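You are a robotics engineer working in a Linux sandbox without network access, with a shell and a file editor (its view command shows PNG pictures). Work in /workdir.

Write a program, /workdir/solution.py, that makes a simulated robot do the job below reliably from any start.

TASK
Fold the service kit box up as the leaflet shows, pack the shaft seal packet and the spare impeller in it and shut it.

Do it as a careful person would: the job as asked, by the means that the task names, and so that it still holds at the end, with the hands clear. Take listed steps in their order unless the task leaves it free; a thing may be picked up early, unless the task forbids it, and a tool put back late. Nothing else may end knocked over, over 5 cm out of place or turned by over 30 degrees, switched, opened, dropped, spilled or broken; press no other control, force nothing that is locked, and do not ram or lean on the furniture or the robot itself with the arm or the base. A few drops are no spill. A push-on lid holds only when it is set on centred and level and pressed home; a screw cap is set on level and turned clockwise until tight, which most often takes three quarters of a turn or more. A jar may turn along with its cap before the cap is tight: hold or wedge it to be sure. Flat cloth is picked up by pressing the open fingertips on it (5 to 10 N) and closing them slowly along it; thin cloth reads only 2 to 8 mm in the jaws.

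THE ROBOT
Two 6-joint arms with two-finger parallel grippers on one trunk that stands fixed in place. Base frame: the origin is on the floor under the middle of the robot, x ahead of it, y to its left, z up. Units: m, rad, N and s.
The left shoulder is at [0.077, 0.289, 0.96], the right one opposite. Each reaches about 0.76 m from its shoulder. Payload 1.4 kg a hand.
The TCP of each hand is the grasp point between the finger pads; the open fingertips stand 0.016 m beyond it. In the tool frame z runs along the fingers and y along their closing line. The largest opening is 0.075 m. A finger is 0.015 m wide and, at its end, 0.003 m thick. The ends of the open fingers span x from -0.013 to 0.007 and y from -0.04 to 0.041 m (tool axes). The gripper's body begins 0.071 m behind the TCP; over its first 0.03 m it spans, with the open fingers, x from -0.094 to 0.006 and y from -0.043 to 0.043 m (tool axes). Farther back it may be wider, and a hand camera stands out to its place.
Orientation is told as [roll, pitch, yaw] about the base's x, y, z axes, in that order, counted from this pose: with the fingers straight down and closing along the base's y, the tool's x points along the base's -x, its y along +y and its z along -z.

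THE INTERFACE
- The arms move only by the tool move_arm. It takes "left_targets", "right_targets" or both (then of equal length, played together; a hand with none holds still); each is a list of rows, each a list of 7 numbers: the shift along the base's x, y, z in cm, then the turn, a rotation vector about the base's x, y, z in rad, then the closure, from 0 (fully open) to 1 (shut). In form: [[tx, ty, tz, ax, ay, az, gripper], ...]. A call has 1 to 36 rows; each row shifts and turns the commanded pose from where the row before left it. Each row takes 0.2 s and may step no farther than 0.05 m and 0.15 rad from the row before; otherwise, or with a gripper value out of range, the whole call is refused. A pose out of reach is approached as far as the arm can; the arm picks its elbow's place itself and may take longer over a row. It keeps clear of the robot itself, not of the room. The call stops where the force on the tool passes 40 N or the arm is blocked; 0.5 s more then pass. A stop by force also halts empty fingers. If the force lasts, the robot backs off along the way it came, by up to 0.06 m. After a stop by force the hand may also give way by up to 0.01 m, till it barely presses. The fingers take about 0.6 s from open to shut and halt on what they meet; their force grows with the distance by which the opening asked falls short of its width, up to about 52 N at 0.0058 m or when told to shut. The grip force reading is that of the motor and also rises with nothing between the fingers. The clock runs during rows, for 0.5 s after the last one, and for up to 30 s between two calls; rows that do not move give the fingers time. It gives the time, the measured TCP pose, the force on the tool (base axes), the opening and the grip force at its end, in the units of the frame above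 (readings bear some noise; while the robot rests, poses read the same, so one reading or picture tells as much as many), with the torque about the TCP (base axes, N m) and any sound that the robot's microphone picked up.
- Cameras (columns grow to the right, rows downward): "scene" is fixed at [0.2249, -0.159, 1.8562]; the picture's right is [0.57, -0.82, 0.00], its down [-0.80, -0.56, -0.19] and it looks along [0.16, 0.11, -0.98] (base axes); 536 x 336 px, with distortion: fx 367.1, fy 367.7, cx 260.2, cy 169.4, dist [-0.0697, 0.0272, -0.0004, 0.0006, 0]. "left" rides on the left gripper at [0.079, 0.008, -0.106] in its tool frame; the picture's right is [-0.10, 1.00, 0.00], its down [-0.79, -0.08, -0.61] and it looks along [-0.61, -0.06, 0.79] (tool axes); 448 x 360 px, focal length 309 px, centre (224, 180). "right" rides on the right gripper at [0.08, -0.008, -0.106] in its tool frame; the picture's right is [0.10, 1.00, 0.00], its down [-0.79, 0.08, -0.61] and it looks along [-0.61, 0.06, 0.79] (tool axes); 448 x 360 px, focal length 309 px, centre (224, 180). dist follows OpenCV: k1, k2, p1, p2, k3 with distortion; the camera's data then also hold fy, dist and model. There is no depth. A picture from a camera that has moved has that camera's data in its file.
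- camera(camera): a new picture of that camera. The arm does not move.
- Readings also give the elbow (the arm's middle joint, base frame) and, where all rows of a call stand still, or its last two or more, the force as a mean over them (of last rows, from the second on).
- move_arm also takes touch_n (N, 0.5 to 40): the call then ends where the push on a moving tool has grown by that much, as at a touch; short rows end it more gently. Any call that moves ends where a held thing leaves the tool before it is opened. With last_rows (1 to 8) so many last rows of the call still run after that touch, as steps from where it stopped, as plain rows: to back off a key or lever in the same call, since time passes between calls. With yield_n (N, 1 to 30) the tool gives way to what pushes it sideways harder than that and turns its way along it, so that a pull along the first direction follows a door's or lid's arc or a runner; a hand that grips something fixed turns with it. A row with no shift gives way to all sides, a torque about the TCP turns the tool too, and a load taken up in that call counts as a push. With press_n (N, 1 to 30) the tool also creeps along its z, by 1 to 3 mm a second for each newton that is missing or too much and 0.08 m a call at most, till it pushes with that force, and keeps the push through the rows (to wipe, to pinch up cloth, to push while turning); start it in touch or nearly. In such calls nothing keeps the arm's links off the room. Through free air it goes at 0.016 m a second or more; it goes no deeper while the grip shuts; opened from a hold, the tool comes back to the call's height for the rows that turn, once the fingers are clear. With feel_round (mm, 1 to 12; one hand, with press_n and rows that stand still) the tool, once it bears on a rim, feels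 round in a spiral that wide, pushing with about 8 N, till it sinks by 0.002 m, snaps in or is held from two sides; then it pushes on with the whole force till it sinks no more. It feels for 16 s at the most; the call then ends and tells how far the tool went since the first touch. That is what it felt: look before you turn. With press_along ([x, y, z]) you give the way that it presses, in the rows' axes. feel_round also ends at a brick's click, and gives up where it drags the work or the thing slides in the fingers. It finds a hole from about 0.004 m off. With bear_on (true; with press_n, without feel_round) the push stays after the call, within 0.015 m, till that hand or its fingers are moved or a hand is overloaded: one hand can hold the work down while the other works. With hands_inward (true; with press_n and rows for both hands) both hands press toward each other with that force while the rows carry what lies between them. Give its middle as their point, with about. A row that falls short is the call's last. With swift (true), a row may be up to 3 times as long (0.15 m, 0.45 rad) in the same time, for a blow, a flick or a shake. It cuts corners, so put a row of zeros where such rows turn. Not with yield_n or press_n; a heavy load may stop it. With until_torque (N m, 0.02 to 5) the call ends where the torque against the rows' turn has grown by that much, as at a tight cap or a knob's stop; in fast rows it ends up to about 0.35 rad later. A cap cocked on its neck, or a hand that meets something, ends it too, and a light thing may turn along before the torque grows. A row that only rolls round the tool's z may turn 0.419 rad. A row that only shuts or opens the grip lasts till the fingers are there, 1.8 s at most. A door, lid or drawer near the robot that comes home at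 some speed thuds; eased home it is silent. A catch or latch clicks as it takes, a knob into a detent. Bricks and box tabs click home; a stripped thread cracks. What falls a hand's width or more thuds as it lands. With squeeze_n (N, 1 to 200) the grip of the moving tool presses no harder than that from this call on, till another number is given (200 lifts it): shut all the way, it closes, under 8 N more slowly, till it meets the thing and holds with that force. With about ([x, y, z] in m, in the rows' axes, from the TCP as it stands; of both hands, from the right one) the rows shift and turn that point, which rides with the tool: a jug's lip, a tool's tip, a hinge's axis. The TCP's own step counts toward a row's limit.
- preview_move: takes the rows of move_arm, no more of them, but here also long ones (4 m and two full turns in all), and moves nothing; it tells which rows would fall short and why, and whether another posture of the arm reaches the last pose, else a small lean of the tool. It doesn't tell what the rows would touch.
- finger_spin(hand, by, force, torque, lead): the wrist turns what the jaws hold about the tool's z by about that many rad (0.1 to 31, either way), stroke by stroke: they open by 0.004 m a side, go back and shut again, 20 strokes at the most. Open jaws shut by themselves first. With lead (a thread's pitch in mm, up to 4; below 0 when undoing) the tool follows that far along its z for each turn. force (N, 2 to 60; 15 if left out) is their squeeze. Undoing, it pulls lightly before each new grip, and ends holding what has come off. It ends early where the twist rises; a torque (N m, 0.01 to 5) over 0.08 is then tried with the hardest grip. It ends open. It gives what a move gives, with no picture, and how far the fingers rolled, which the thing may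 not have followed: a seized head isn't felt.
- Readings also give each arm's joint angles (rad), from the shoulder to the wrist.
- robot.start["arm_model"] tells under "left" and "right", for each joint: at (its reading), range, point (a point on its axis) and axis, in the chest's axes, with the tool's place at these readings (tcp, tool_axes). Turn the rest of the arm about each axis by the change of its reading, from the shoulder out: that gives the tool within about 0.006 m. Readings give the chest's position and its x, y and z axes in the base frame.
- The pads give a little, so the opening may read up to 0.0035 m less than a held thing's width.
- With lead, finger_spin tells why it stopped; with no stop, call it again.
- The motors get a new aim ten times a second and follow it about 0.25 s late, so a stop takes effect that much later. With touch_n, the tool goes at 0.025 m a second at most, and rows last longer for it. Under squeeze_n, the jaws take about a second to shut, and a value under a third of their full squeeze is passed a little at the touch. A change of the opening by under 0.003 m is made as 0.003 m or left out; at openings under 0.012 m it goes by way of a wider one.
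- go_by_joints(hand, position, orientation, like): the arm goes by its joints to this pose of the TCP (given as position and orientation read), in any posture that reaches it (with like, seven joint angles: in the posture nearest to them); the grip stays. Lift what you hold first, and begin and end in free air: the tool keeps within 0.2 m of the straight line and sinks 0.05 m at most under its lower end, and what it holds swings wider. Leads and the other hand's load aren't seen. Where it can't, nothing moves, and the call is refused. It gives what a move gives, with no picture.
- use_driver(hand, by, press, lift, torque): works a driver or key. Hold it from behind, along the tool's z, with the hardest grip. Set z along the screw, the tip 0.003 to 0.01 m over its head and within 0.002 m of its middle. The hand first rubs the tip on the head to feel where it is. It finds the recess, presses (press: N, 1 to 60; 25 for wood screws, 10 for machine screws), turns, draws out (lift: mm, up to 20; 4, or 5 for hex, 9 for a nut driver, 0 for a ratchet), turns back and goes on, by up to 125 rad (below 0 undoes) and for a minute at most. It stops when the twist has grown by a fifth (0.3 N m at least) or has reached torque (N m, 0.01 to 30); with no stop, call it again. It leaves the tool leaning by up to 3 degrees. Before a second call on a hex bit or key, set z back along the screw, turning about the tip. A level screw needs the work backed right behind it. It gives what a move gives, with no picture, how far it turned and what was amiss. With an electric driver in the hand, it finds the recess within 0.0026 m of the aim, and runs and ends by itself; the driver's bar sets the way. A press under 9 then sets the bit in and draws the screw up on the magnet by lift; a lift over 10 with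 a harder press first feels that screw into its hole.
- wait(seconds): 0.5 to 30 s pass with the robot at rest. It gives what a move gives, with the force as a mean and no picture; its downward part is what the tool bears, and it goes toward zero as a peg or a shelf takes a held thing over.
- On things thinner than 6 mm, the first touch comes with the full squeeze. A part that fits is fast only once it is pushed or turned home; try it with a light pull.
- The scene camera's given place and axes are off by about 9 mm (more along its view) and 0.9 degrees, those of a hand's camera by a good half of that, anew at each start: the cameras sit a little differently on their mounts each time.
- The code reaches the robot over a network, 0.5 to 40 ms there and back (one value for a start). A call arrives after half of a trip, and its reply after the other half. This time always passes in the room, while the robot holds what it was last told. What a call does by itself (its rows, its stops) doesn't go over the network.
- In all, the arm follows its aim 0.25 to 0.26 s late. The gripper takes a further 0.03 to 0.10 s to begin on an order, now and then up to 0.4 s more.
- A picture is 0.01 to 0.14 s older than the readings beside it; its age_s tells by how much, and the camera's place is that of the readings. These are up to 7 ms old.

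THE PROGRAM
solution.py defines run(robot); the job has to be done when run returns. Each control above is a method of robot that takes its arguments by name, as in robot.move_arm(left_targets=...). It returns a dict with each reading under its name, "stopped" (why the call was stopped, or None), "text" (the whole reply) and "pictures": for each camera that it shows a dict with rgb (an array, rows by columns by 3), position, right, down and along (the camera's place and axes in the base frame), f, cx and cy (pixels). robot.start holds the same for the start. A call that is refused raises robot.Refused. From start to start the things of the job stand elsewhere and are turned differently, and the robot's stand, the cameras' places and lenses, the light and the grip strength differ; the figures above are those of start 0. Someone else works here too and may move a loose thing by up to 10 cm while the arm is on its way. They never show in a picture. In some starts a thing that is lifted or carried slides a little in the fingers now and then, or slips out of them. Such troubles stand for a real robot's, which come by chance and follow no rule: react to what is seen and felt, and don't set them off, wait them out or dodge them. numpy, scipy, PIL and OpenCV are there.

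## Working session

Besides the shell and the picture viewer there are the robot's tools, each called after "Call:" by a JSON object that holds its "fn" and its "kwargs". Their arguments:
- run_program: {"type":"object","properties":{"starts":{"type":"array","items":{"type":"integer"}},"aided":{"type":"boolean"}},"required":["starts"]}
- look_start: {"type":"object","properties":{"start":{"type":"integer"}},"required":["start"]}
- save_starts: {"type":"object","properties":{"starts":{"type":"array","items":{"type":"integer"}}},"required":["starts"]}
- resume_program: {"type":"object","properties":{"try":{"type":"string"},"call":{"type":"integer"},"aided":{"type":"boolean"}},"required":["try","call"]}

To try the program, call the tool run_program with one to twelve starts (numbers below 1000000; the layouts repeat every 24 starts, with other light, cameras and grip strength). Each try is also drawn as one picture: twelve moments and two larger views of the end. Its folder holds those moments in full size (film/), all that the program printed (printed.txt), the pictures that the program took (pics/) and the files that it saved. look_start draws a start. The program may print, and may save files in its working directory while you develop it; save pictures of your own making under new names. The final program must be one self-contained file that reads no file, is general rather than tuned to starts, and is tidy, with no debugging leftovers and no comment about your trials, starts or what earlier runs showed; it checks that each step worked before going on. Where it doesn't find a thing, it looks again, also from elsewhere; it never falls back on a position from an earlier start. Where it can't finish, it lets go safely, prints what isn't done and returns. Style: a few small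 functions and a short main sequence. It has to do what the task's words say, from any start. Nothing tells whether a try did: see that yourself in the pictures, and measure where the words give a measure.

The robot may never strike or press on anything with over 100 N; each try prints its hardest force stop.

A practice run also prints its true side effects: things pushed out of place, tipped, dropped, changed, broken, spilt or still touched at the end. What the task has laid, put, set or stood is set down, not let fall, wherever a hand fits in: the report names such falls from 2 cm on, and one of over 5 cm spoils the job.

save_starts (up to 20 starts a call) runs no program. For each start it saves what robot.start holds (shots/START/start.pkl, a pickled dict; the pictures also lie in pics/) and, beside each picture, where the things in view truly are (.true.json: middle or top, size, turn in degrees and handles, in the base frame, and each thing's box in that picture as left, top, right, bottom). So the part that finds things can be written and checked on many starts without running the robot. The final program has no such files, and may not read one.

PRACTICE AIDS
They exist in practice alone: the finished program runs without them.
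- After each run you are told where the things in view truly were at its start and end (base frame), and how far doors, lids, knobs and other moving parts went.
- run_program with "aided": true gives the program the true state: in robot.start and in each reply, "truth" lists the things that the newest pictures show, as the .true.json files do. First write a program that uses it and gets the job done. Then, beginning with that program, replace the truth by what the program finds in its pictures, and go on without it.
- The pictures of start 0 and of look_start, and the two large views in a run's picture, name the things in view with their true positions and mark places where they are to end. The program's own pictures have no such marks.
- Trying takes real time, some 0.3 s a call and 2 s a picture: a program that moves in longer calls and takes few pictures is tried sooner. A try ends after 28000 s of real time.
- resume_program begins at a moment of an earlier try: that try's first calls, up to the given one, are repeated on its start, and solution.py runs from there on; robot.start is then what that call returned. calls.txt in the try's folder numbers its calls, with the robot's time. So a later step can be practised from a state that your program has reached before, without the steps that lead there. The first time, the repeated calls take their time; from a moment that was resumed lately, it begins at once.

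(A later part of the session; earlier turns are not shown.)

```bash
cd /workdir && cp dev/sol_full.py solution.py && cat dev/sol_full.py && wc -l dev/p1.py dev/p1b.py dev/p2.py dev/p3.py dev/p4.py dev/p5.py dev/p6.py
```

```text
import sys; sys.path.insert(0,'/workdir/dev')
from p6 import *
from devkit import *
def dbg(g,tag,h=''):
    if tag.startswith(SNAP): g.picture(h)
    if not tag.startswith(QUIET): show(g,tag,h[:1])
QUIET=("bear",)
SNAP=("none",)
Rig.debug=dbg
def trueitem(g,n):
    t=g.robot.T[{'packet':'shaft seal packet','impeller':'spare impeller'}[n]]; return np.array(t['centre'])*1000,t['yaw'],t['tilt']
def surv(g):
    survey(g); print('items',[(g.items[n][0]-trueitem(g,n)[0])[:2] for n in SIZES],'shift',g.scene_shift)
TAGS='room sm sp em ep front roll bp bm flap wm wp back pk pi shut'.split()
def mk(tag,step):
    def f(g): attempt(g,*step[1:])
    f.__name__=tag; globals()[tag+'_']=f; return f
ALL=[surv]+[mk(t,s) for t,s in zip(TAGS,STEPS)]
def run(robot): staged(robot,Rig,ALL)
   539 dev/p1.py
   151 dev/p1b.py
   246 dev/p2.py
   711 dev/p3.py
   287 dev/p4.py
   186 dev/p5.py
   232 dev/p6.py
  2352 total
```

```bash
cd /workdir && cat dev/p1.py
```

```text
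"""Fold the service kit box, pack the seal packet and the impeller in it, and shut it.

Lengths are in mm, angles in degrees (joint angles in rad), forces in N. The box frame has its origin on the
table under the middle of the base, X toward a side wall, Y toward the lid and Z up.
"""
import cv2
import numpy as np
from scipy.ndimage import gaussian_filter, map_coordinates
from scipy.spatial.transform import Rotation

DEG = np.pi / 180
X, Y, Z = np.eye(3)
HANDS = ("left", "right")
TABLE = 740.0


class Stuck(Exception):
    """A step cannot be completed."""


# ---------------------------------------------------------------- geometry

def vec(*v):
    return np.array(v, float)


def unit(v):
    return v / np.linalg.norm(v, axis=-1, keepdims=True)


def expm(v):
    return Rotation.from_rotvec(v).as_matrix()


def logm(R):
    return Rotation.from_matrix(R).as_rotvec()


def turn(axis, degrees):
    return expm(axis * degrees * DEG)


def heading(degrees):
    return vec(np.cos(degrees * DEG), np.sin(degrees * DEG), 0)


def bearing(direction):
    return np.arctan2(direction[1], direction[0]) / DEG


def upright(camera_side):
    """Tool axes with the fingers straight down and the camera toward the given heading."""
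    x = heading(camera_side)
    return np.stack([x, np.cross(-Z, x), -Z], 1)


class View:
    """A pinhole camera with its picture."""

    def __init__(self, picture, position=None, axes=None):
        self.rgb = picture["rgb"].astype(np.float32)
        self.position = 1000 * np.array(picture["position"]) if position is None else position
        self.axes = np.stack([picture[k] for k in ("right", "down", "along")], 1) if axes is None else axes
        self.focal = vec(picture["f"], picture.get("fy", picture["f"]))
        self.centre = vec(picture["cx"], picture["cy"])
        self.dist = picture.get("dist")

    def project(self, points):
        local = (points - self.position) @ self.axes
        xy = local[..., :2] / np.maximum(local[..., 2:], 1)
        if self.dist is not None:
            k1, k2, p1, p2, k3 = self.dist[:5]
            x, y = xy[..., 0], xy[..., 1]
            r2 = np.minimum(x * x + y * y, 2)
            radial = 1 + r2 * (k1 + r2 * (k2 + r2 * k3))
            xy = np.stack([x * radial + 2 * p1 * x * y + p2 * (r2 + 2 * x * x),
                           y * radial + 2 * p2 * x * y + p1 * (r2 + 2 * y * y)], -1)
        return xy * self.focal + self.centre


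def tones(view):
    """Warmth (red over blue), lightness and yellowness (green over both) of every pixel, as logarithms."""
    red, green, blue = np.moveaxis(np.log(gaussian_filter(view.rgb, (0.7, 0.7, 0)) + 4), -1, 0)
    return red - blue, (red + green + blue) / 3, green - (red + blue) / 2


def peak(before, middle, after):
    """Where a parabola through three values has its top, counted from the middle one."""
    return np.clip(0.5 * (before - after) / np.minimum(before - 2 * middle + after, -1e-6), -1, 1)


def sample(image, uv, outside=0.0):
    return map_coordinates(image, [uv[..., 1], uv[..., 0]], order=1, cval=outside)


# ---------------------------------------------------------------- the blank

CARD = 3.0
SIDE, EAR, END, LID, FLAP, WING = 86.5, 73.2, 76.6, 129.7, 272.0, 82.0


def blank_panels():
    """name: (parent, point on the crease, folding axis, outline), all as the blank lies flat."""
    def both(half):
        return half + [(-x, y) for x, y in half[::-1]]

    panels = {
        "base": (None, (0, 0), X, both([(SIDE, -END), (SIDE, END)])),
        "front": ("base", (0, -END), -X, both([(88, -129.6), (88, -END)])),
        "top": ("front", (0, -129.6), -X, both([(86, -136.5), (86, -129.6)])),
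        "inner": ("top", (0, -136.5), -X, both([(81.2, -185.8), (84.4, -136.5)])),
        "back": ("base", (0, END), X, both([(88, END), (88, LID)])),
        "lid": ("back", (0, LID), X, both([(WING, LID), (WING, FLAP)])),
        "flap": ("lid", (0, FLAP), X, both([(74, FLAP), (62, 316.7)])),
    }
    for m, tag in ((1, "+"), (-1, "-")):
        panels["side" + tag] = ("base", (m * SIDE, 0), -m * Y,
                                [(m * x, y) for x, y in ((SIDE, -EAR), (140, -EAR), (140, EAR), (SIDE, EAR))])
        for n, end in ((-1, "front"), (1, "back")):
            outline = ((90, EAR), (138, EAR), (138, 112), (128, 132), (90, 132))
            panels[f"{end} ear{tag}"] = ("side" + tag, (0, n * EAR), n * X, [(m * x, n * y) for x, y in outline])
        outline = ((WING, 135.5), (92, 137.5), (103, 146), (116, 163.5), (127.5, 184), (127.5, 247), (WING, 265.5))
        panels["wing" + tag] = ("lid", (m * WING, 0), -m * Y, [(m * x, y) for x, y in outline])
    return panels


PANELS = blank_panels()
NAMES = list(PANELS)


def blank_edges(spacing=4.0):
    """Points along the outlines, less the inner wall's tabs, with the outline's direction and the panel."""
    rows = []
    for i, (name, (_, _, _, outline)) in enumerate(PANELS.items()):
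        for a, b in zip(np.array(outline), np.roll(outline, -1, 0)):
            for u in np.arange(3, np.linalg.norm(b - a) - 2, spacing):
                x, y = a + u * unit(b - a)
                if not (y < -185 and 27 < abs(x) < 68):
                    rows.append([x, y, CARD / 2, *unit(b - a), 0, i])
    rows = np.array(rows)
    return rows[:, :3], rows[:, 3:6], rows[:, 6].astype(int)


EDGE_POINT, EDGE_ALONG, EDGE_PANEL = blank_edges()
PRISMS = [np.array([(x, y, z) for x, y in outline for z in (0, CARD)]) for *_, outline in PANELS.values()]
MOVES = np.eye(len(NAMES), dtype=bool)
for _i, (_parent, *_) in enumerate(PANELS.values()):
    if _parent:
        MOVES[_i] |= MOVES[NAMES.index(_parent)]


def fold_up(origin, yaw, angles):
    """Rotation and shift of every panel, and point and axis of its crease, for the given crease angles."""
    rotations, shifts, points, axes = [], [], [], []
    for (parent, point, axis, _), angle in zip(PANELS.values(), angles):
        i = NAMES.index(parent) if parent else None
        R, t = (rotations[i], shifts[i]) if parent else (turn(Z, yaw), origin)
        point = vec(*point, CARD / 2)
        points.append(R @ point + t)
        axes.append(R @ axis)
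        rotations.append(R @ turn(axis, angle if parent else 0))
        shifts.append(points[-1] - rotations[-1] @ point)
    return tuple(map(np.array, (rotations, shifts, points, axes)))


def box_outline(origin, yaw, angles):
    """Points along the edges of every panel."""
    rotations, shifts = fold_up(origin, yaw, angles)[:2]
    return np.einsum("nij,nj->ni", rotations[EDGE_PANEL], EDGE_POINT) + shifts[EDGE_PANEL]


def box_hulls(origin, yaw, angles):
    """The corners of every panel."""
    return [prism @ R.T + t for R, t, prism in zip(*fold_up(origin, yaw, angles)[:2], PRISMS)]


# ---------------------------------------------------------------- the arms

LINKS = np.array([[0, 0, 0], [20, 0, 0], [0, 0, 264], [-60, 0, 245], [0, 0, 74], [0, 0, 0]], float)
JOINT_AXES = np.array([Z, Y, Y, Y, X, Z])
WRIST_TO_TCP = vec(44, 0, 166.3)
JOINT_LOW = vec(-2.58, -1.53, 0.3, -1.536, -1.53, -2.059)
JOINT_HIGH = vec(2.58, 2.05, 3.05, 1.536, 1.53, 2.059)
STIFFNESS = 1000 * vec(80, 80, 80, 10, 10, 10)
FRICTION = vec(0.003, 0.013, 0.009, 0.007, 0.0085, 0.007)
DROOP = vec(0, 0.003, -0.007, 0.003, 0, 0)
TIP = vec(0, 0, 16)
OPEN = 75.0


def chain(shoulder, joints):
    """TCP, tool axes, and the axis and a point of every joint, for any number of postures."""
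    turns = expm((JOINT_AXES * joints[..., None]).reshape(-1, 3)).reshape(*joints.shape, 3, 3)
    R, p, axes, points = np.broadcast_to(np.eye(3), turns[..., 0, :, :].shape), shoulder, [], []
    for k in range(6):
        p = p + R @ LINKS[k]
        axes.append(R @ JOINT_AXES[k])
        points.append(p)
        R = R @ turns[..., k, :, :]
    return p + R @ WRIST_TO_TCP, R, np.stack(axes, -2), np.stack(points, -2)


def solve(shoulder, tcp, R):
    """Joint angles for any number of poses, and the margin (rad) that each keeps to the arm's limits."""
    wrist = tcp - R @ WRIST_TO_TCP - shoulder
    swing = np.arctan2(wrist[..., 1], wrist[..., 0])
    c, s = np.cos(swing)[..., None], np.sin(swing)[..., None]
    ahead, aside = c * R[..., 0, :] + s * R[..., 1, :], c * R[..., 1, :] - s * R[..., 0, :]
    pitch = np.arctan2(ahead[..., 2], R[..., 2, 2]) % (2 * np.pi)
    out = np.hypot(wrist[..., 0], wrist[..., 1]) - LINKS[1, 0] - LINKS[4, 2] * np.sin(pitch)
    up = wrist[..., 2] - LINKS[4, 2] * np.cos(pitch)
    upper, fore = LINKS[2, 2], np.linalg.norm(LINKS[3])
    stretch = (out ** 2 + up ** 2 - upper ** 2 - fore ** 2) / (2 * upper * fore)
    bend = np.arccos(np.clip(stretch, -1, 1))
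    lift = np.arctan2(out, up) - np.arctan2(fore * np.sin(bend), upper + fore * np.cos(bend))
    elbow = bend - np.arctan2(LINKS[3, 0], LINKS[3, 2])
    joints = np.stack([swing, lift, elbow, pitch - lift - elbow, -np.arcsin(np.clip(aside[..., 2], -1, 1)),
                       np.arctan2(aside[..., 0], aside[..., 1])], -1)
    margin = np.minimum(joints - JOINT_LOW, JOINT_HIGH - joints).min(-1)
    return joints, np.minimum(margin, 2 * (0.98 - stretch))


# balls that cover an open hand, from its TCP: fingers, body, camera; the last five radii are for wrist and arm
BALLS = np.array([[0, 38, 6], [0, -38, 6], [-31, 35, -51], [-31, -35, -51], [-52, 0, -82], [-40, 0, -142],
                  [88, 0, -122], [25, 0, -118]], float)
RADII = vec(10, 10, 37, 37, 55, 38, 22, 18, 44, 54, 48, 98, 48)


def other(name):
    return HANDS[name == "left"]


def balls_of(shoulder, joints, opening):
    tcp, R, axes, points = chain(shoulder, joints)
    hand = tcp[..., None, :] + (opening / OPEN * Y + X + Z) * BALLS @ R.swapaxes(-1, -2)
    root, elbow, knuckle, wrist = (points[..., k, :] for k in range(1, 5))
    arm = [0.16 * knuckle + 0.84 * wrist - 70 * axes[..., 4, :], knuckle, 0.43 * elbow + 0.57 * knuckle,
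           elbow + 0.31 * np.cross(knuckle - elbow, axes[..., 2, :]), (root + elbow) / 2]
    return np.concatenate([hand, np.stack(arm, -2)], -2)


def gravity_load(shoulder, joints):
    """The weight's torque on each joint, scaled to about one."""
    tcp, R, axes, points = chain(shoulder, joints)
    masses = ((1.0, points[1:3].mean(0), 2), (1.0, points[2:4].mean(0), 3), (0.85, points[4], 4),
              (0.7, tcp + R @ vec(-40, 0, -110), 6))
    torque = sum((np.arange(6) < n) * np.sum(np.cross(at - points, -9.81 * kg * Z) * axes, 1) for kg, at, n in masses)
    return torque / vec(1000, 6000, 3000, 1000, 1000, 1000)


class Arm:
    """One arm: its readings, its calibration, and the rows that bring a point of the hand to a goal."""

    # joint offsets, sag of four joints, camera shift and camera turn
    SPREAD = np.r_[[1.3 * DEG] * 3, [2 * DEG] * 3, [0.5 * DEG] * 4, [5.0] * 3, [0.5 * DEG] * 3]
    USUAL = np.r_[[0] * 6, vec(0.5, 0.2, 1.0, 1.0) * DEG, [0] * 6]

    def __init__(self, name, start, calibration):
        self.name, self.cal = name, calibration
        self.shoulder = 1000 * np.array(start["chest position"]) + vec(60, 300 if name == "left" else -300, 0)
        self.read(start)
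        tcp, R = chain(self.shoulder, self.joints)[:2]
        view = View(start["pictures"][name])
        self.mount = (view.position - tcp) @ R, R.T @ view.axes
        self.point, self.width = TIP, self.opening
        self.fingers = None
        self.rest()

    def read(self, reply):
        R = Rotation.from_euler("xyz", reply[self.name + "_orientation"]).as_matrix() @ upright(180)
        self.joints = solve(self.shoulder, 1000 * np.array(reply[self.name + "_position"]), R)[0]
        self.opening = 1000 * reply[self.name + "_gripper_width"]

    def rest(self):
        """Take the measured posture as the commanded one."""
        self.aim, self.sent = self.joints, self.joints
        self.sliding, self.force = np.zeros(6), np.zeros(3)
        self.rows, self.done = [], self.state()

    def state(self):
        return self.aim, self.sent, self.sliding, self.force, self.width

    def rewind(self, state):
        """Forget the queued rows and go on from an earlier command."""
        self.aim, self.sent, self.sliding, self.force, self.width = self.done = state
        self.rows = []

    def queue(self, step, count):
        """Add rows that share a step of the commanded pose, each with the command that it leads to."""
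        closure = float(np.clip(1 - self.width / OPEN, 0, 1))
        self.rows += [([*map(float, step / count), closure], self.state()) for _ in range(count)]

    def slack(self, joints):
        return self.cal[:6] + np.r_[0, self.cal[6:10], 0] * gravity_load(self.shoulder, joints)

    def pose(self, joints=None):
        """Where the chosen point of the hand truly is, and the tool axes."""
        joints = self.joints if joints is None else joints
        tcp, R = chain(self.shoulder, joints + self.slack(joints))[:2]
        return tcp + R @ self.point, R

    def camera(self):
        """Place and axes of the hand camera, and how both change with the calibration."""
        tcp, R, axes, points = chain(self.shoulder, self.joints + self.slack(self.joints))
        position = tcp + R @ (self.mount[0] + self.cal[10:13])
        twists = np.c_[np.cross(axes, position - points), axes]
        sag = (twists * gravity_load(self.shoulder, self.joints)[:, None])[1:5]
        change = np.r_[twists, sag, np.kron(np.eye(2), R.T)]
        return position, R @ expm(self.cal[13:16]) @ self.mount[1], change.T

    def push(self):
        """The force that the hand exerts, from how far the joints are held back."""
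        tcp, R, axes, points = chain(self.shoulder, self.joints)
        lever = np.cross(axes, tcp + R @ self.point - points) / (STIFFNESS * FRICTION)[:, None]
        lag = (self.sent - self.joints - DROOP) / FRICTION - 0.7 * self.sliding
        return np.linalg.lstsq(lever, lag, rcond=None)[0]

    def balls(self):
        """The balls that cover the arm, as it stands and as it is commanded."""
        return balls_of(self.shoulder, np.array([self.joints, self.sent]), self.opening)

    def give(self, direction):
        """How far the hand is held back for each newton that it exerts in a direction."""
        tcp, R, axes, points = chain(self.shoulder, self.aim)
        lever = np.cross(axes, tcp + R @ self.point - points)
        return np.linalg.norm(lever.T @ (lever @ direction / STIFFNESS))

    def reach(self, p, R, force, width):
        """Queue rows toward a true pose, led by what friction and the wanted force will hold the joints back."""
        joints, margin = solve(self.shoulder, p - R @ self.point, R)
        if margin < -0.25:
            raise Stuck(f"a pose is out of the {self.name} arm's reach")
        _, _, axes, points = chain(self.shoulder, joints)
        aim = joints - self.slack(joints)
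        self.sliding = np.clip(self.sliding + (aim - self.aim) / 0.004, -1, 1)
        lead = np.cross(axes, p - points) @ force / STIFFNESS + FRICTION * self.sliding + DROOP
        sent = np.clip(aim + lead, JOINT_LOW + 0.01, JOINT_HIGH - 0.01)
        (p0, R0), (p1, R1) = chain(self.shoulder, self.sent)[:2], chain(self.shoulder, sent)[:2]
        self.aim, self.sent, self.force, self.width = aim, sent, force, width
        step = np.r_[(p1 - p0) / 10, logm(R1 @ R0.T)]
        self.queue(step, int(max(np.linalg.norm(step[:3]) / 4.9, np.linalg.norm(step[3:]) / 0.148)) + 1)


def finger_hull(side, opening):
    """Corners of one finger in the tool frame."""
    corners = [(6, 0, 16), (-6, 0, 16), (6, 3, 16), (-6, 3, 16), (7, 0, -65), (7, 32, -42), (7, 32, -65),
               (-70, 0, -42), (-70, 32, -42)]
    return np.array(corners, float) * [1, side, 1] + side * opening / 2 * Y


def hand_hulls(arm):
    """Convex pieces that cover the hand and the forearm, in the base frame."""
    tcp, R, _, points = chain(arm.shoulder, arm.joints + arm.slack(arm.joints))
    cube = np.array([[x, y, z] for x in (-1, 1) for y in (-1, 1) for z in (-1, 1)], float)
    hulls = [tcp + finger_hull(side, arm.opening) @ R.T for side in (1, -1)]
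    hulls.append(tcp + (vec(-44, 0, -115) + cube * [52, 58, 55]) @ R.T)
    hulls.append(tcp + (vec(50, 0, -125) + cube * [60, 25, 25]) @ R.T)
    return hulls + [np.r_[a + 40 * cube, b + 40 * cube] for a, b in zip(points[1:4], points[2:5])]


def covered(view, hulls, margin):
    """The pixels that convex pieces hide, widened by a margin."""
    mask = np.zeros(view.rgb.shape[:2], np.uint8)
    for hull in hulls:
        hull = np.concatenate([hull, (hull[:, None] + hull[None]).reshape(-1, 3) / 2])
        hull = hull[(hull - view.position) @ view.axes[:, 2] > 15]
        if len(hull):
            cv2.fillConvexPoly(mask, cv2.convexHull((16 * view.project(hull)).astype(np.int32)), 1, shift=4)
    return cv2.dilate(mask, cv2.getStructuringElement(cv2.MORPH_ELLIPSE, (2 * margin + 1,) * 2)) > 0


# ---------------------------------------------------------------- what is known of the box and the arms

class Belief:
    """A Kalman estimate of the box's place, its crease angles and both arms' calibration, fed by pictures."""

    PLACE, ANGLES = slice(0, 4), slice(4, 4 + len(NAMES))
    CAL = {"left": slice(ANGLES.stop, ANGLES.stop + 16), "right": slice(ANGLES.stop + 16, ANGLES.stop + 32)}

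    def __init__(self, start):
        self.x = np.r_[0, 0, TABLE, 0, np.zeros(len(NAMES)), Arm.USUAL, Arm.USUAL]
        self.cov = np.diag(np.r_[15, 15, 3, 3, np.full(len(NAMES), 0.05), Arm.SPREAD, Arm.SPREAD] ** 2)
        self.arms = {name: Arm(name, start, self.x[self.CAL[name]]) for name in HANDS}

    @property
    def origin(self):
        return self.x[:3].copy()

    @property
    def axes(self):
        return turn(Z, self.x[3])

    @property
    def pose(self):
        return self.x[[0, 1, 3]]

    @property
    def angles(self):
        return self.x[self.ANGLES]

    def place_box(self, place, yaw):
        """Adopt a rough place."""
        self.x[:2], self.x[3] = place[:2], yaw
        self.loosen(6, 2)

    def angle(self, name):
        return self.x[self.ANGLES][NAMES.index(name)]

    def expect(self, name, angle, spread):
        """Replace what is known of a crease."""
        i = self.ANGLES.start + NAMES.index(name)
        self.x[i], self.cov[i], self.cov[:, i] = angle, 0, 0
        self.cov[i, i] = spread ** 2

    def loosen(self, shift, twist):
        """Allow for the box having slid."""
        self.cov[self.PLACE, self.PLACE] += np.diag(vec(shift, shift, 0, twist) ** 2)

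    def folded(self):
        return fold_up(self.origin, self.x[3], self.x[self.ANGLES])

    def outline(self):
        return box_outline(self.origin, self.x[3], self.angles)

    def hand_view(self, name, picture, jitter=np.zeros(6)):
        position, axes, _ = self.arms[name].camera()
        return View(picture, position + jitter[:3], expm(jitter[3:]) @ axes)

    def motion_in(self, view, name, points):
        """How the pixels of fixed points move with the state and with the camera's own jitter."""
        pixel = np.stack([view.project(points + 0.01 * e) - view.project(points) for e in np.eye(3)], -1) / 0.01
        jitter = -np.concatenate([pixel, np.cross((points - view.position)[:, None], pixel)], -1)
        state = np.zeros((len(points), 2, len(self.x)))
        state[..., self.CAL[name]] = jitter @ self.arms[name].camera()[2]
        return pixel, np.concatenate([state, jitter], -1)

    def see_fingertips(self, name, pictures):
        """Fix the camera's mount by the tips of the open fingers, which stay dark in every picture."""
        arm = self.arms[name]
        brightest = np.max([gaussian_filter(p["rgb"].mean(2), 0.6) for p in pictures], 0)
        tips = np.array([[5.5, side * 39.5, 16] for side in (1, -1)])

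        def pixels(cal):
            return View(pictures[0], arm.mount[0] + cal[10:13], expm(cal[13:16]) @ arm.mount[1]).project(tips).ravel()

        found = []
        for u, v in pixels(np.zeros(16)).reshape(2, 2).astype(int):
            patch = brightest[v - 55:v + 75, u - 55:u + 55]
            level = (np.percentile(patch, 3) + np.percentile(patch[:15], 50)) / 2
            labels = cv2.connectedComponents((patch < level).astype(np.uint8))[1]
            finger = np.isin(labels, labels[-1][labels[-1] > 0])
            top = np.flatnonzero(finger.sum(1) >= 2)
            if not len(top) or top[0] < 3:
                return False
            rows = slice(top[0] - 1, top[0] + 3)
            column = np.nonzero(finger[rows])[1].mean()
            profile = sample(patch, np.c_[np.full(50, column), top[0] - 3 + np.arange(50) / 10])
            found += [u - 55 + column, v - 55 + top[0] - 3 + np.argmax(profile < level) / 10]
        H = np.zeros((4, len(self.x)))
        H[:, self.CAL[name]] = np.stack([pixels(arm.cal + 1e-4 * e) - pixels(arm.cal) for e in np.eye(16)], 1) / 1e-4
        gain = self.cov @ H.T @ np.linalg.inv(H @ self.cov @ H.T + 0.5 ** 2 * np.eye(4))
        self.x += gain @ (found - pixels(arm.cal))
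        self.cov -= gain @ H @ self.cov
        return True

    def visible_edges(self, view, hidden):
        """Points of the box's silhouette that this camera sees, with their pixels, image normals and panels."""
        R = np.tile(self.folded()[0][EDGE_PANEL], (2, 1, 1))
        along, face = np.einsum("nij,nj->ni", R, np.r_[EDGE_ALONG, -EDGE_ALONG]), R[:, :, 2]
        points = np.tile(self.outline(), (2, 1))
        outward = np.cross(along, points - view.position)
        points += CARD / 2 * np.sign(np.sum(outward * face, 1, keepdims=True)) * face
        uv = view.project(points)
        normal = unit((view.project(points + 0.1 * along) - uv)[:, ::-1] * [1, -1] + 1e-9)
        box = covered(view, box_hulls(self.origin, self.x[3], self.angles), 0).astype(np.float32)
        seen = ((points - view.position) @ view.axes[:, 2] > 40) & (sample(hidden, uv, 1) < 0.5)
        seen &= sample(box, uv + 2.2 * normal) + sample(box, uv + 8 * normal) < 0.3
        return points[seen], uv[seen], normal[seen], np.tile(EDGE_PANEL, 2)[seen]

    def see_box(self, name, picture):
        """Fit the box's outline to a hand camera's picture. Returns the share of the outline that agrees."""
        n = len(self.x)
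        drift = np.zeros(n)
        drift[self.CAL[name]][:6] = 0.04 * DEG
        drift[self.ANGLES] = 2.0 * (np.abs(self.angles) > 10) * (np.diag(self.cov)[self.ANGLES] < 9)
        prior = np.r_[self.x, np.zeros(6)]
        information = np.linalg.inv(np.pad(self.cov + np.diag(drift ** 2), (0, 6))
                                    + np.diag(np.r_[np.zeros(n), [0.6] * 3, [0.12 * DEG] * 3] ** 2))
        state, cov = prior.copy(), np.linalg.inv(information)
        view = self.hand_view(name, picture)
        own = self.arms[name]
        other = self.arms[HANDS[name == "left"]]
        hidden = covered(view, hand_hulls(own)[:3], 8) | covered(view, hand_hulls(other), 8)
        hidden = hidden.astype(np.float32)
        brown = np.minimum(tones(view)[0], 0.55)
        for shrink in (1, 0.8, 0.6, 0.4, 0.25, 0.15, 0.08, 0.04, 0.02):
            view = self.hand_view(name, picture, state[n:])
            points, uv, normal, panel = self.visible_edges(view, hidden)
            if len(points) < 10:
                break
            pixel, H = self.motion_in(view, name, points)
            _, _, creases, axes = self.folded()
            H[..., :3] = pixel
            H[..., 3] = np.einsum("nij,nj->ni", pixel, np.cross(Z, points - self.origin)) * DEG
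            swing = np.cross(axes, points[:, None] - creases) * MOVES[panel][..., None] * DEG
            H[..., self.ANGLES][..., 1:] = np.einsum("nij,nkj->nik", pixel, swing[:, 1:])
            H = np.einsum("ni,nik->nk", normal, H)
            reach = np.clip(3 * shrink * np.sqrt(np.sum(H @ cov * H, 1)), 3, 60)
            offset, strength = nearest_edge(brown, hidden, uv, normal, reach)
            found = strength > 0.1
            step = np.zeros(n + 6)
            for k in range(10):
                scale = np.maximum(0.7, reach * (1 if k < 2 else 0.2))
                weight = found / (1 + ((offset - H @ step) / scale) ** 2) ** 2 / (reach / 2) ** 2
                total = information + (H.T * weight) @ H
                step = np.linalg.solve(total, (H.T * weight) @ offset - information @ (state - prior))
            state += step
            self.x[:] = state[:n]
        else:
            agree = found & (np.abs(offset - H @ step) < 1.5)
            self.last_fit = view, uv, agree
            if agree.mean() > 0.4:
                self.cov = np.linalg.inv(total)[:n, :n]
                return agree.mean()
        self.x[:] = prior[:n]
        return 0.0


def nearest_edge(image, hidden, uv, normal, reach):
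    """Offset and size of the clearest drop in the image along each normal, near ones preferred."""
    steps = np.arange(-reach.max() - 2, reach.max() + 2.1, 0.5)
    line = uv[:, None] + normal[:, None] * steps[:, None]
    values, blocked = sample(image, line), sample(hidden, line, 1) > 0
    drop = np.where(blocked[:, :-6] | blocked[:, 6:], 0, values[:, :-6] - values[:, 6:])
    steps = steps[3:-3]
    away = np.abs(steps) / reach[:, None]
    best = np.clip(np.where(away <= 1, drop * (1 - 0.4 * away), -1).argmax(1), 1, len(steps) - 2)
    around = [drop[np.arange(len(uv)), best + k] for k in (-1, 0, 1)]
    return steps[best] + 0.5 * peak(*around), around[1]
```

```bash
cd /workdir && cat dev/p1b.py dev/p2.py
```

```text
from p1 import *


# ---------------------------------------------------------------- the table seen from above

CELL = 4.0
GRID = np.stack([*np.meshgrid(np.arange(0, 1000, CELL), np.arange(-600, 720, CELL), indexing="ij"),
                 np.full((250, 330), TABLE)], -1)


def cells(points):
    """Column and row in the grid."""
    return ((points[..., :2] - GRID[0, 0, :2]) / CELL)[..., ::-1]


def disc(radius):
    return cv2.getStructuringElement(cv2.MORPH_ELLIPSE, (2 * int(radius) + 1,) * 2)


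def grown(mask, radius):
    return cv2.dilate(mask.astype(np.uint8), disc(radius)) > 0


def blobs(mask, smallest_radius):
    """The connected parts of a mask, largest first, without what is thin."""
    count, labels, stats, _ = cv2.connectedComponentsWithStats(
        cv2.morphologyEx(mask.astype(np.uint8), cv2.MORPH_OPEN, disc(smallest_radius)))
    return [labels == 1 + i for i in np.argsort(-stats[1:, cv2.CC_STAT_AREA])[:12]]


def filled(mask):
    """The convex hull of a mask."""
    hull = np.zeros(mask.shape, np.uint8)
    if mask.any():
        cv2.fillConvexPoly(hull, cv2.convexHull(cv2.findNonZero(mask.astype(np.uint8))), 1)
    return hull > 0


def distance_to(mask):
    return CELL * cv2.distanceTransform((~mask).astype(np.uint8), cv2.DIST_L2, 5)


def table_tones(warmth, lightness, yellowness):
    """The tones of the table, which is the coolest large and bright area."""
    bright = lightness > np.percentile(lightness, 90) - 0.6
    counts, edges = np.histogram(warmth[bright], np.arange(-0.6, 1, 0.01))
    counts = gaussian_filter(counts.astype(float), 1.5)
    peaks = (counts >= np.roll(counts, 1)) & (counts >= np.roll(counts, -1)) & (counts > 0.3 * counts.max())
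    tone = edges[peaks.argmax()] + 0.005
    plain = bright & (np.abs(warmth - tone) < 0.03)
    return (tone, np.median(lightness[plain]), np.median(yellowness[plain])) if plain.any() else (0, 0, 0)


SIZES = {"packet": vec(70, 50, 18), "impeller": vec(54, 54, 16)}


def item_hulls(item, origin, yaw):
    """The corners of the packet, or points round the impeller's two rims."""
    if item == "packet":
        rim = np.array([heading(a) for a in (45, 135, 225, 315)]) * SIZES[item] / np.sqrt(2)
    else:
        rim = np.array([heading(a) for a in range(0, 360, 30)]) * SIZES[item] / 2
    return [vec(*origin[:2], TABLE) + np.r_[rim, rim + SIZES[item] * Z] @ turn(Z, yaw).T]


def silhouette(hulls, eye=1e7 * Z):
    """The grid cells that convex pieces hide from an eye, or else that lie under them."""
    mask = np.zeros(GRID.shape[:2], np.uint8)
    for hull in hulls:
        ray = hull - eye
        spots = cells(eye + ray * (TABLE - eye[2]) / np.minimum(ray[:, 2:], -10))
        cv2.fillConvexPoly(mask, cv2.convexHull(np.round(16 * spots).astype(np.int32)), 1, shift=4)
    return mask > 0


def lookup(image, points, outside=0.0):
    return sample(image, cells(points), outside)


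class Overview:
    """A picture laid out on the table's plane, in tones relative to the table's own."""

    def __init__(self, view, height, hidden, bare):
        self.eye = view.position - (height - TABLE) * Z
        uv = view.project(GRID + (height - TABLE) * Z)
        self.seen = (sample(hidden.astype(np.float32), uv, 1) < 0.5) & ((GRID - self.eye) @ view.axes[:, 2] > 30)
        warmth, lightness, yellowness = (sample(image, uv) for image in tones(view))
        self.clipped, glare = sample(view.rgb.max(2), uv) > 244, sample(view.rgb[..., 2], uv) > 246
        if bare is None or np.sum(bare & self.seen & ~glare) < 300:
            bare = (GRID[..., 0] > 300) & (GRID[..., 0] < 750) & (np.abs(GRID[..., 1]) < 400)
        bare = bare & self.seen & ~glare
        tone = table_tones(warmth[bare], lightness[bare], yellowness[bare]) if bare.any() else (0, 0, 0)
        self.warmth = np.where(glare, 0, warmth - tone[0])
        self.lightness, self.yellowness = lightness - tone[1], yellowness - tone[2]
        pale = np.interp(sample(view.rgb[..., 0], uv), (235, 252), (0.33, 0.2))
        self.card = np.where(self.lightness > -1.6, np.clip((self.warmth - pale) / 0.1, -1, 1), -0.3) * self.seen

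    def match(self, evidence, hulls, origin, yaws, within):
        """The place and yaw at which a thing's silhouette covers the most evidence, and how much of it agrees."""
        column, row = np.clip(np.round(cells(origin)), 0, vec(*GRID.shape[1::-1]) - 1).astype(int)
        origin, best = GRID[row, column], (-np.inf,)
        near = np.pad((np.linalg.norm(GRID - origin, axis=2) < within)[1:-1, 1:-1], 1)
        for yaw in yaws:
            shape = silhouette(hulls(origin, yaw), self.eye)
            kernel = 2 * shape.astype(np.float32) - grown(shape, 4)
            rows, columns = np.nonzero(kernel)
            top, left = rows.min(initial=row), columns.min(initial=column)
            kernel = kernel[top:rows.max(initial=row) + 1, left:columns.max(initial=column) + 1]
            response = cv2.filter2D(evidence.astype(np.float32), -1, kernel, anchor=(int(column - left), int(row - top)),
                                    borderType=cv2.BORDER_CONSTANT)
            i, j = np.unravel_index(np.where(near, response, -np.inf).argmax(), near.shape)
            if response[i, j] > best[0]:
                best = response[i, j], yaw, GRID[i, j] + CELL * vec(peak(*response[i - 1:i + 2, j]), peak(*response[i, j - 1:j + 2]), 0)
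        _, yaw, place = best
        shape = silhouette(hulls(place, yaw), self.eye)
        return place, yaw, np.sum(evidence[shape] > 0.3) / max(np.sum(shape & self.seen), 0.4 * shape.sum(), 1)

    def find_box(self, origin, yaws, angles, within):
        return self.match(self.card, lambda place, yaw: box_hulls(place, yaw, angles), origin, yaws, within)

    def find_angle(self, belief, panel):
        """The angle of one crease that best explains where card is seen; near the expected one if in doubt."""
        def evidence(angle):
            angles = np.where(np.array(NAMES) == panel, angle, belief.angles)
            shape = silhouette(box_hulls(vec(*belief.x[:2], TABLE), belief.x[3], angles), self.eye)
            return self.card[shape].sum() - 0.5 * abs(angle - belief.angle(panel))

        return max(range(-40 * ("ear" in panel), 111, 5), key=evidence)

    def find_item(self, item, origin, allowed, within, far=False):
        """The blue packet or the brass impeller; from afar, brass can't be told from card."""
        colour = -self.warmth - 0.06 if item == "packet" else self.warmth - 0.05 if far else self.yellowness - 0.1
        solid = cv2.morphologyEx(np.clip(colour / 0.08, 0, 1) * (self.seen & allowed), cv2.MORPH_CLOSE, disc(2))
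        evidence = (1.3 * solid - 0.3) * (self.seen & allowed)
        for reach in (within, 30):
            origin, yaw, agrees = self.match(evidence, lambda place, yaw: item_hulls(item, place, yaw), origin,
                                             range(0, 180 if item == "packet" else 1, 4), reach)
        return origin, yaw, agrees

    def find_table(self, box):
        """The bare part of the table's top that is in view, round the cells that the box hides."""
        bare = self.seen & (self.lightness > -0.6) & (np.abs(self.warmth) < 0.06)
        near = grown(box, 25)
        return max(blobs(bare | box, 3), key=lambda blob: np.sum(blob & bare & near), default=box) & ~grown(box, 3)

    def find_leaflet(self, box, table):
        cream = self.seen & (self.lightness > -0.6) & (self.warmth > 0.08) & ~grown(box, 5)
        cream &= filled(table | (GRID[..., 0] + GRID[..., 1] / 2 > 700))
        cream = cv2.morphologyEx(cream.astype(np.uint8), cv2.MORPH_OPEN, disc(1)) > 0
        parts, near = blobs(cream | grown(cream, 10) & self.clipped, 2), distance_to(box) < 350
        return filled(max(parts, key=lambda part: np.sum(part & near & filled(table)), default=np.zeros_like(box)))
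from p1b import *
import re
from itertools import product
from scipy.spatial.distance import cdist
TRUNK = np.array([[x, y, z] for x in (-30, 165) for y in (-400, 400) for z in (802, 862)], float)
BULGES = np.random.default_rng(0).normal(size=(240, 6)) * np.linspace(0, 0.45, 240)[:, None]


# ---------------------------------------------------------------- moving

class Rig:
    """The robot: moves are queued for each hand, in the box frame, and then played together."""
    jolts = 0

    def __init__(self, robot):
        self.robot = robot
        self.belief = Belief(robot.start)
        self.arms = self.belief.arms
        self.origin, self.axes = np.zeros(3), np.eye(3)
        self.adrift, self.items, self.clicks, self.jolts, self.retries = set(), {}, 0, 0, 0
        self.table = self.table_depth = self.leaflet = self.vantage = None
        self.leaflet_distance, self.leaflet_lean = np.full(GRID.shape[:2], 999.0), np.zeros(3)
        self.scene_shift = np.zeros(3)

    def vary(self, cost):
        """Costs with some noise on them after a setback, so that another way is tried."""
        return cost + 0.07 * self.retries * np.random.default_rng(self.retries).normal(size=np.shape(cost))

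    def use_box_frame(self):
        self.origin, self.axes = self.belief.origin, self.belief.axes

    def at(self, name, commanded=False):
        """Place and axes of the hand's working point in the box frame."""
        arm = self.arms[name]
        p, R = arm.pose(arm.aim if commanded else None)
        return (p - self.origin) @ self.axes, self.axes.T @ R

    def push(self, name):
        return self.arms[name].push() @ self.axes

    def to(self, name, p=None, R=None, force=None, width=None, speed=60, spin=30):
        """Queue a straight move of the working point; what is left out stays as it is."""
        arm = self.arms[name]
        p0, R0 = self.at(name, commanded=True)
        force0, width0 = arm.force @ self.axes, arm.width
        shift = np.zeros(3) if p is None else p - p0
        rotation = np.zeros(3) if R is None else logm(R @ R0.T)
        more = np.zeros(3) if force is None else force - force0
        seconds = np.linalg.norm([shift / speed, rotation / (spin * DEG), more / 15], axis=1).max()
        count = max(1, int(np.ceil(seconds / 0.2)))
        for u in np.arange(1, count + 1) / count:
            arm.reach(self.origin + self.axes @ (p0 + u * shift), self.axes @ expm(u * rotation) @ R0,
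                      self.axes @ (force0 + u * more), width0 if width is None else width0 + u * (width - width0))

    def stay(self, name, count=1):
        self.arms[name].queue(np.zeros(6), count)

    def jaws(self, name, width):
        """Queue a row that only works the jaws, which lasts till they are there."""
        self.stay(name)
        self.arms[name].width = width
        self.stay(name, 2)

    def room(self, balls):
        """How far the balls of an arm keep from the robot's trunk and from the leaflet."""
        x, y, z = np.moveaxis(balls[..., :10, :], -1, 0)
        trunk = np.hypot(np.maximum(x - 165, 0), np.maximum(np.abs(z - 832) - 30, 0))
        shoulder = np.sqrt((x - 60) ** 2 + (np.abs(y) - 300) ** 2 + (z - 968) ** 2) - 68
        leaflet = 0.9 * lookup(self.leaflet_distance, balls[..., :10, :] - (z[..., None] - TABLE) * self.leaflet_lean, 999)
        return (np.min([trunk, shoulder, leaflet], 0) - RADII[:10]).min(-1)

    def travel(self, name, p, R, width=None):
        """Queue a move through free air, joint by joint, bent as needed to keep high and clear of everything."""
        arm = self.arms[name]
        start = arm.aim + arm.slack(arm.aim)
        goal = solve(arm.shoulder, self.origin + self.axes @ (p - R @ arm.point), self.axes @ R)[0]

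        def path(bulge, count):
            u = np.linspace(0, 1, count + 1)[:, None]
            return start + u * (goal - start) + 4 * u * (1 - u) * bulge[..., None, :]

        joints = path(BULGES, 14)
        balls = balls_of(arm.shoulder, joints, arm.opening)
        fixed = self.arms[other(name)].balls().reshape(-1, 3)
        card = self.belief.outline()[::5]
        card = card[card[:, 2] > TABLE + 20]
        gaps = cdist(balls.reshape(-1, 3), np.r_[fixed, card]) - np.r_[RADII, RADII, np.zeros(len(card))]
        room = np.concatenate([gaps.min(1).reshape(balls.shape[:-1]) - RADII, balls[..., 2] - RADII - TABLE - 50,
                               self.room(balls)[..., None],
                               300 * np.minimum(joints - JOINT_LOW, JOINT_HIGH - joints)], -1)
        wanted = np.minimum(np.minimum(room[0, 0], room[0, -1]) - 3, 35)
        bulge = BULGES[(np.maximum(wanted - room, 0).max(1).sum(1) + 15 * np.linalg.norm(BULGES, axis=1)).argmin()]
        tcp, axes = chain(arm.shoulder, path(bulge, 24))[:2]
        pace = np.maximum(np.linalg.norm(np.diff(tcp, axis=0), axis=1) / 42,
                          np.linalg.norm(logm(axes[1:] @ axes[:-1].swapaxes(1, 2)), axis=1) / 0.125)
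        for tcp, axes in zip(*chain(arm.shoulder, path(bulge, int(24 * pace.max()) + 1)[1:])[:2]):
            arm.reach(tcp + axes @ arm.point, axes, np.zeros(3), arm.width if width is None else width)

    def play(self, may_slip=False, **options):
        """Send what is queued. With `may_slip`, the hands go on to their goals when card slides out of the jaws."""
        moving = {name: arm for name, arm in self.arms.items() if arm.rows}
        count = max((len(arm.rows) for arm in moving.values()), default=0)
        for name, arm in moving.items():
            self.stay(name, count - len(arm.rows))
        for first in range(0, count, 36):
            parts = {name: arm.rows[first:first + 36] for name, arm in moving.items()}
            reply = self.call("move_arm", **{name + "_targets": [row for row, _ in part] for name, part in parts.items()}, **options)
            if reply["stopped"]:
                return self.after_stop(reply["stopped"], may_slip)
            for hand, row, metres in re.findall(r"(left|right) hand out of reach[^(]*\(row (\d+):[^)]*short by ([\d.]+) m", reply["text"]):
                self.adrift.add(hand)
                rest = [r[:6] for arm in moving.values() for r, _ in arm.rows[first + int(row):]]
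                if float(metres) > 0.02 or np.any(rest):
                    for name, arm in moving.items():
                        arm.rewind(([arm.done] + [state for _, state in parts[name]])[int(row) - (name == hand)])
                    raise Stuck("a move fell short")
            for name, arm in moving.items():
                arm.done = parts[name][-1][1]
        for arm in moving.values():
            arm.rows = []

    def after_stop(self, why, may_slip):
        self.jolts += "force on the tool" in why
        resumed = may_slip and ("held thing" in why or "force on the tool" in why and self.jolts < 3)
        for name, arm in self.arms.items():
            goal, force = self.at(name, commanded=True), arm.force @ self.axes
            arm.rest()
            self.adrift.add(name)
            if resumed:
                self.to(name, *goal, force)
        if not resumed:
            raise Stuck("a move was cut short: " + why)
        self.play(may_slip)

    def resync(self, name):
        """In free air, make the commanded pose a known one again."""
        arm = self.arms[name]
        tcp, R = chain(arm.shoulder, arm.joints)[:2]
        orientation = Rotation.from_matrix(R @ upright(180).T).as_euler("xyz")
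        arm.rest()
        self.adrift.discard(name)
        self.call("go_by_joints", hand=name, position=list(tcp / 1000), orientation=list(orientation))

    def call(self, control, **arguments):
        try:
            return self.note(getattr(self.robot, control)(**arguments))
        except self.robot.Refused as refusal:
            for name, arm in self.arms.items():
                arm.rewind(arm.done)
                self.adrift.add(name)
            raise Stuck(f"a call was refused: {refusal}")

    def note(self, reply):
        for name, arm in self.arms.items():
            if name + "_position" in reply:
                arm.read(reply)
        self.clicks += reply.get("text", "").count("click")
        return reply

    def picture(self, camera):
        return self.call("camera", camera=camera)["pictures"][camera]

    def hidden(self, view):
        """The pixels that show the robot itself."""
        return covered(view, [TRUNK] + [hull for arm in self.arms.values() for hull in hand_hulls(arm)], 4)

    def overview(self, camera, picture=None, hidden=True):
        picture = picture or self.picture(camera)
        if camera == "scene":
            view = View(picture, 1000 * np.array(picture["position"]) + self.scene_shift)
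        else:
            view = self.belief.hand_view(camera, picture)
        bare = None if self.table is None else self.table & ~self.box_cells(view.position) & ~self.leaflet
        return Overview(view, self.belief.origin[2], hidden & self.hidden(view), bare)

    def box_cells(self, *eye):
        return silhouette(box_hulls(vec(*self.belief.x[:2], TABLE), self.belief.x[3], self.belief.angles), *eye)

    def overhang(self, points):
        """By how much points in the box frame are too near the table's edge to be pressed on."""
        return np.maximum(15 - lookup(self.table_depth, self.origin + points @ self.axes.T), 0)

    def local(self, points):
        """From the base frame to the box frame."""
        return (points - self.origin) @ self.axes

    def look(self, name, picture=None):
        """Refresh the belief from this hand's camera."""
        picture, belief = picture or self.picture(name), self.belief
        share = belief.see_box(name, picture)
        if share < 0.68:
            yaws = belief.x[3] + np.arange(-30, 31, 2)
            place, yaw, agrees = self.overview(name, picture).find_box(belief.origin, yaws, belief.angles, 130)
            if agrees > 0.7:
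                kept = belief.x.copy(), belief.cov.copy(), share
                belief.place_box(place, yaw)
                share = belief.see_box(name, picture)
                if share < max(kept[2], 0.55):
                    belief.x[:], belief.cov, share = kept
        self.use_box_frame()
        return share

    def joints_for(self, name, p, R):
        """Joint angles and reach margin for poses of the fingertips in the box frame."""
        return solve(self.arms[name].shoulder, self.origin + (p - R @ TIP) @ self.axes.T, self.axes @ R)


def leaning(toward, degrees):
    """The turn that makes fingers that point down point toward a heading."""
    return turn(np.cross(heading(toward), Z), degrees)


def calibrate(rig, name):
    """Look at the flat blank from several postures to learn where this arm and its camera truly are."""
    axes = np.array([leaning(toward, lean) @ upright(side) for lean in (10, 28)
                     for toward in range(0, 360, 45) for side in range(0, 360, 30)])
    sight = axes @ rig.arms[name].mount[1][:, 2]

    def usable(spot):
        places = vec(*spot, 110) - 40 * axes[:, :, 2] * [1, 1, 0]
        joints, margin = rig.joints_for(name, places, axes)
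        room = rig.room(balls_of(rig.arms[name].shoulder, joints, OPEN))
        on_blank = np.linalg.norm((places + 90 * sight - 50 * Y) * [1, 0.6, 0], axis=1) < 150
        fine = (margin > 0.12) & (np.abs(joints[:, 5]) < 1.4) & (room > 30) & on_blank
        return min(fine.sum(), 40) - np.linalg.norm(spot) / 10, places[fine], axes[fine], joints[fine]

    options = [option for option in map(usable, product(range(-180, 61, 60), range(-160, 81, 40))) if len(option[1]) > 4]
    if not options:
        raise Stuck(f"the blank is out of the {name} arm's reach")
    _, places, axes, joints = max(options, key=lambda option: option[0])
    wrists = joints[:, 3:] * [1, 1, 0.5]
    chosen = [np.linalg.norm(wrists - wrists.mean(0), axis=1).argmin()]
    while len(chosen) < 5:
        chosen.append(np.linalg.norm(wrists[:, None] - wrists[chosen], axis=2).min(1).argmax())
    pictures, shares = [], []
    for i in chosen[:1] + sorted(chosen[1:], key=lambda i: joints[i, 5]):
        rig.travel(name, places[i], axes[i], width=OPEN)
        rig.stay(name)
        rig.play()
        pictures.append(rig.picture(name))
        shares.append(rig.look(name, pictures[-1]))
    tips = rig.belief.see_fingertips(name, pictures)
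    print("calibrate", name, len(places), places[0], np.round(shares, 2).tolist(), tips)
    rig.use_box_frame()
    if max(shares) < 0.6:
        raise Stuck(f"the {name} hand's camera does not find the blank")
```

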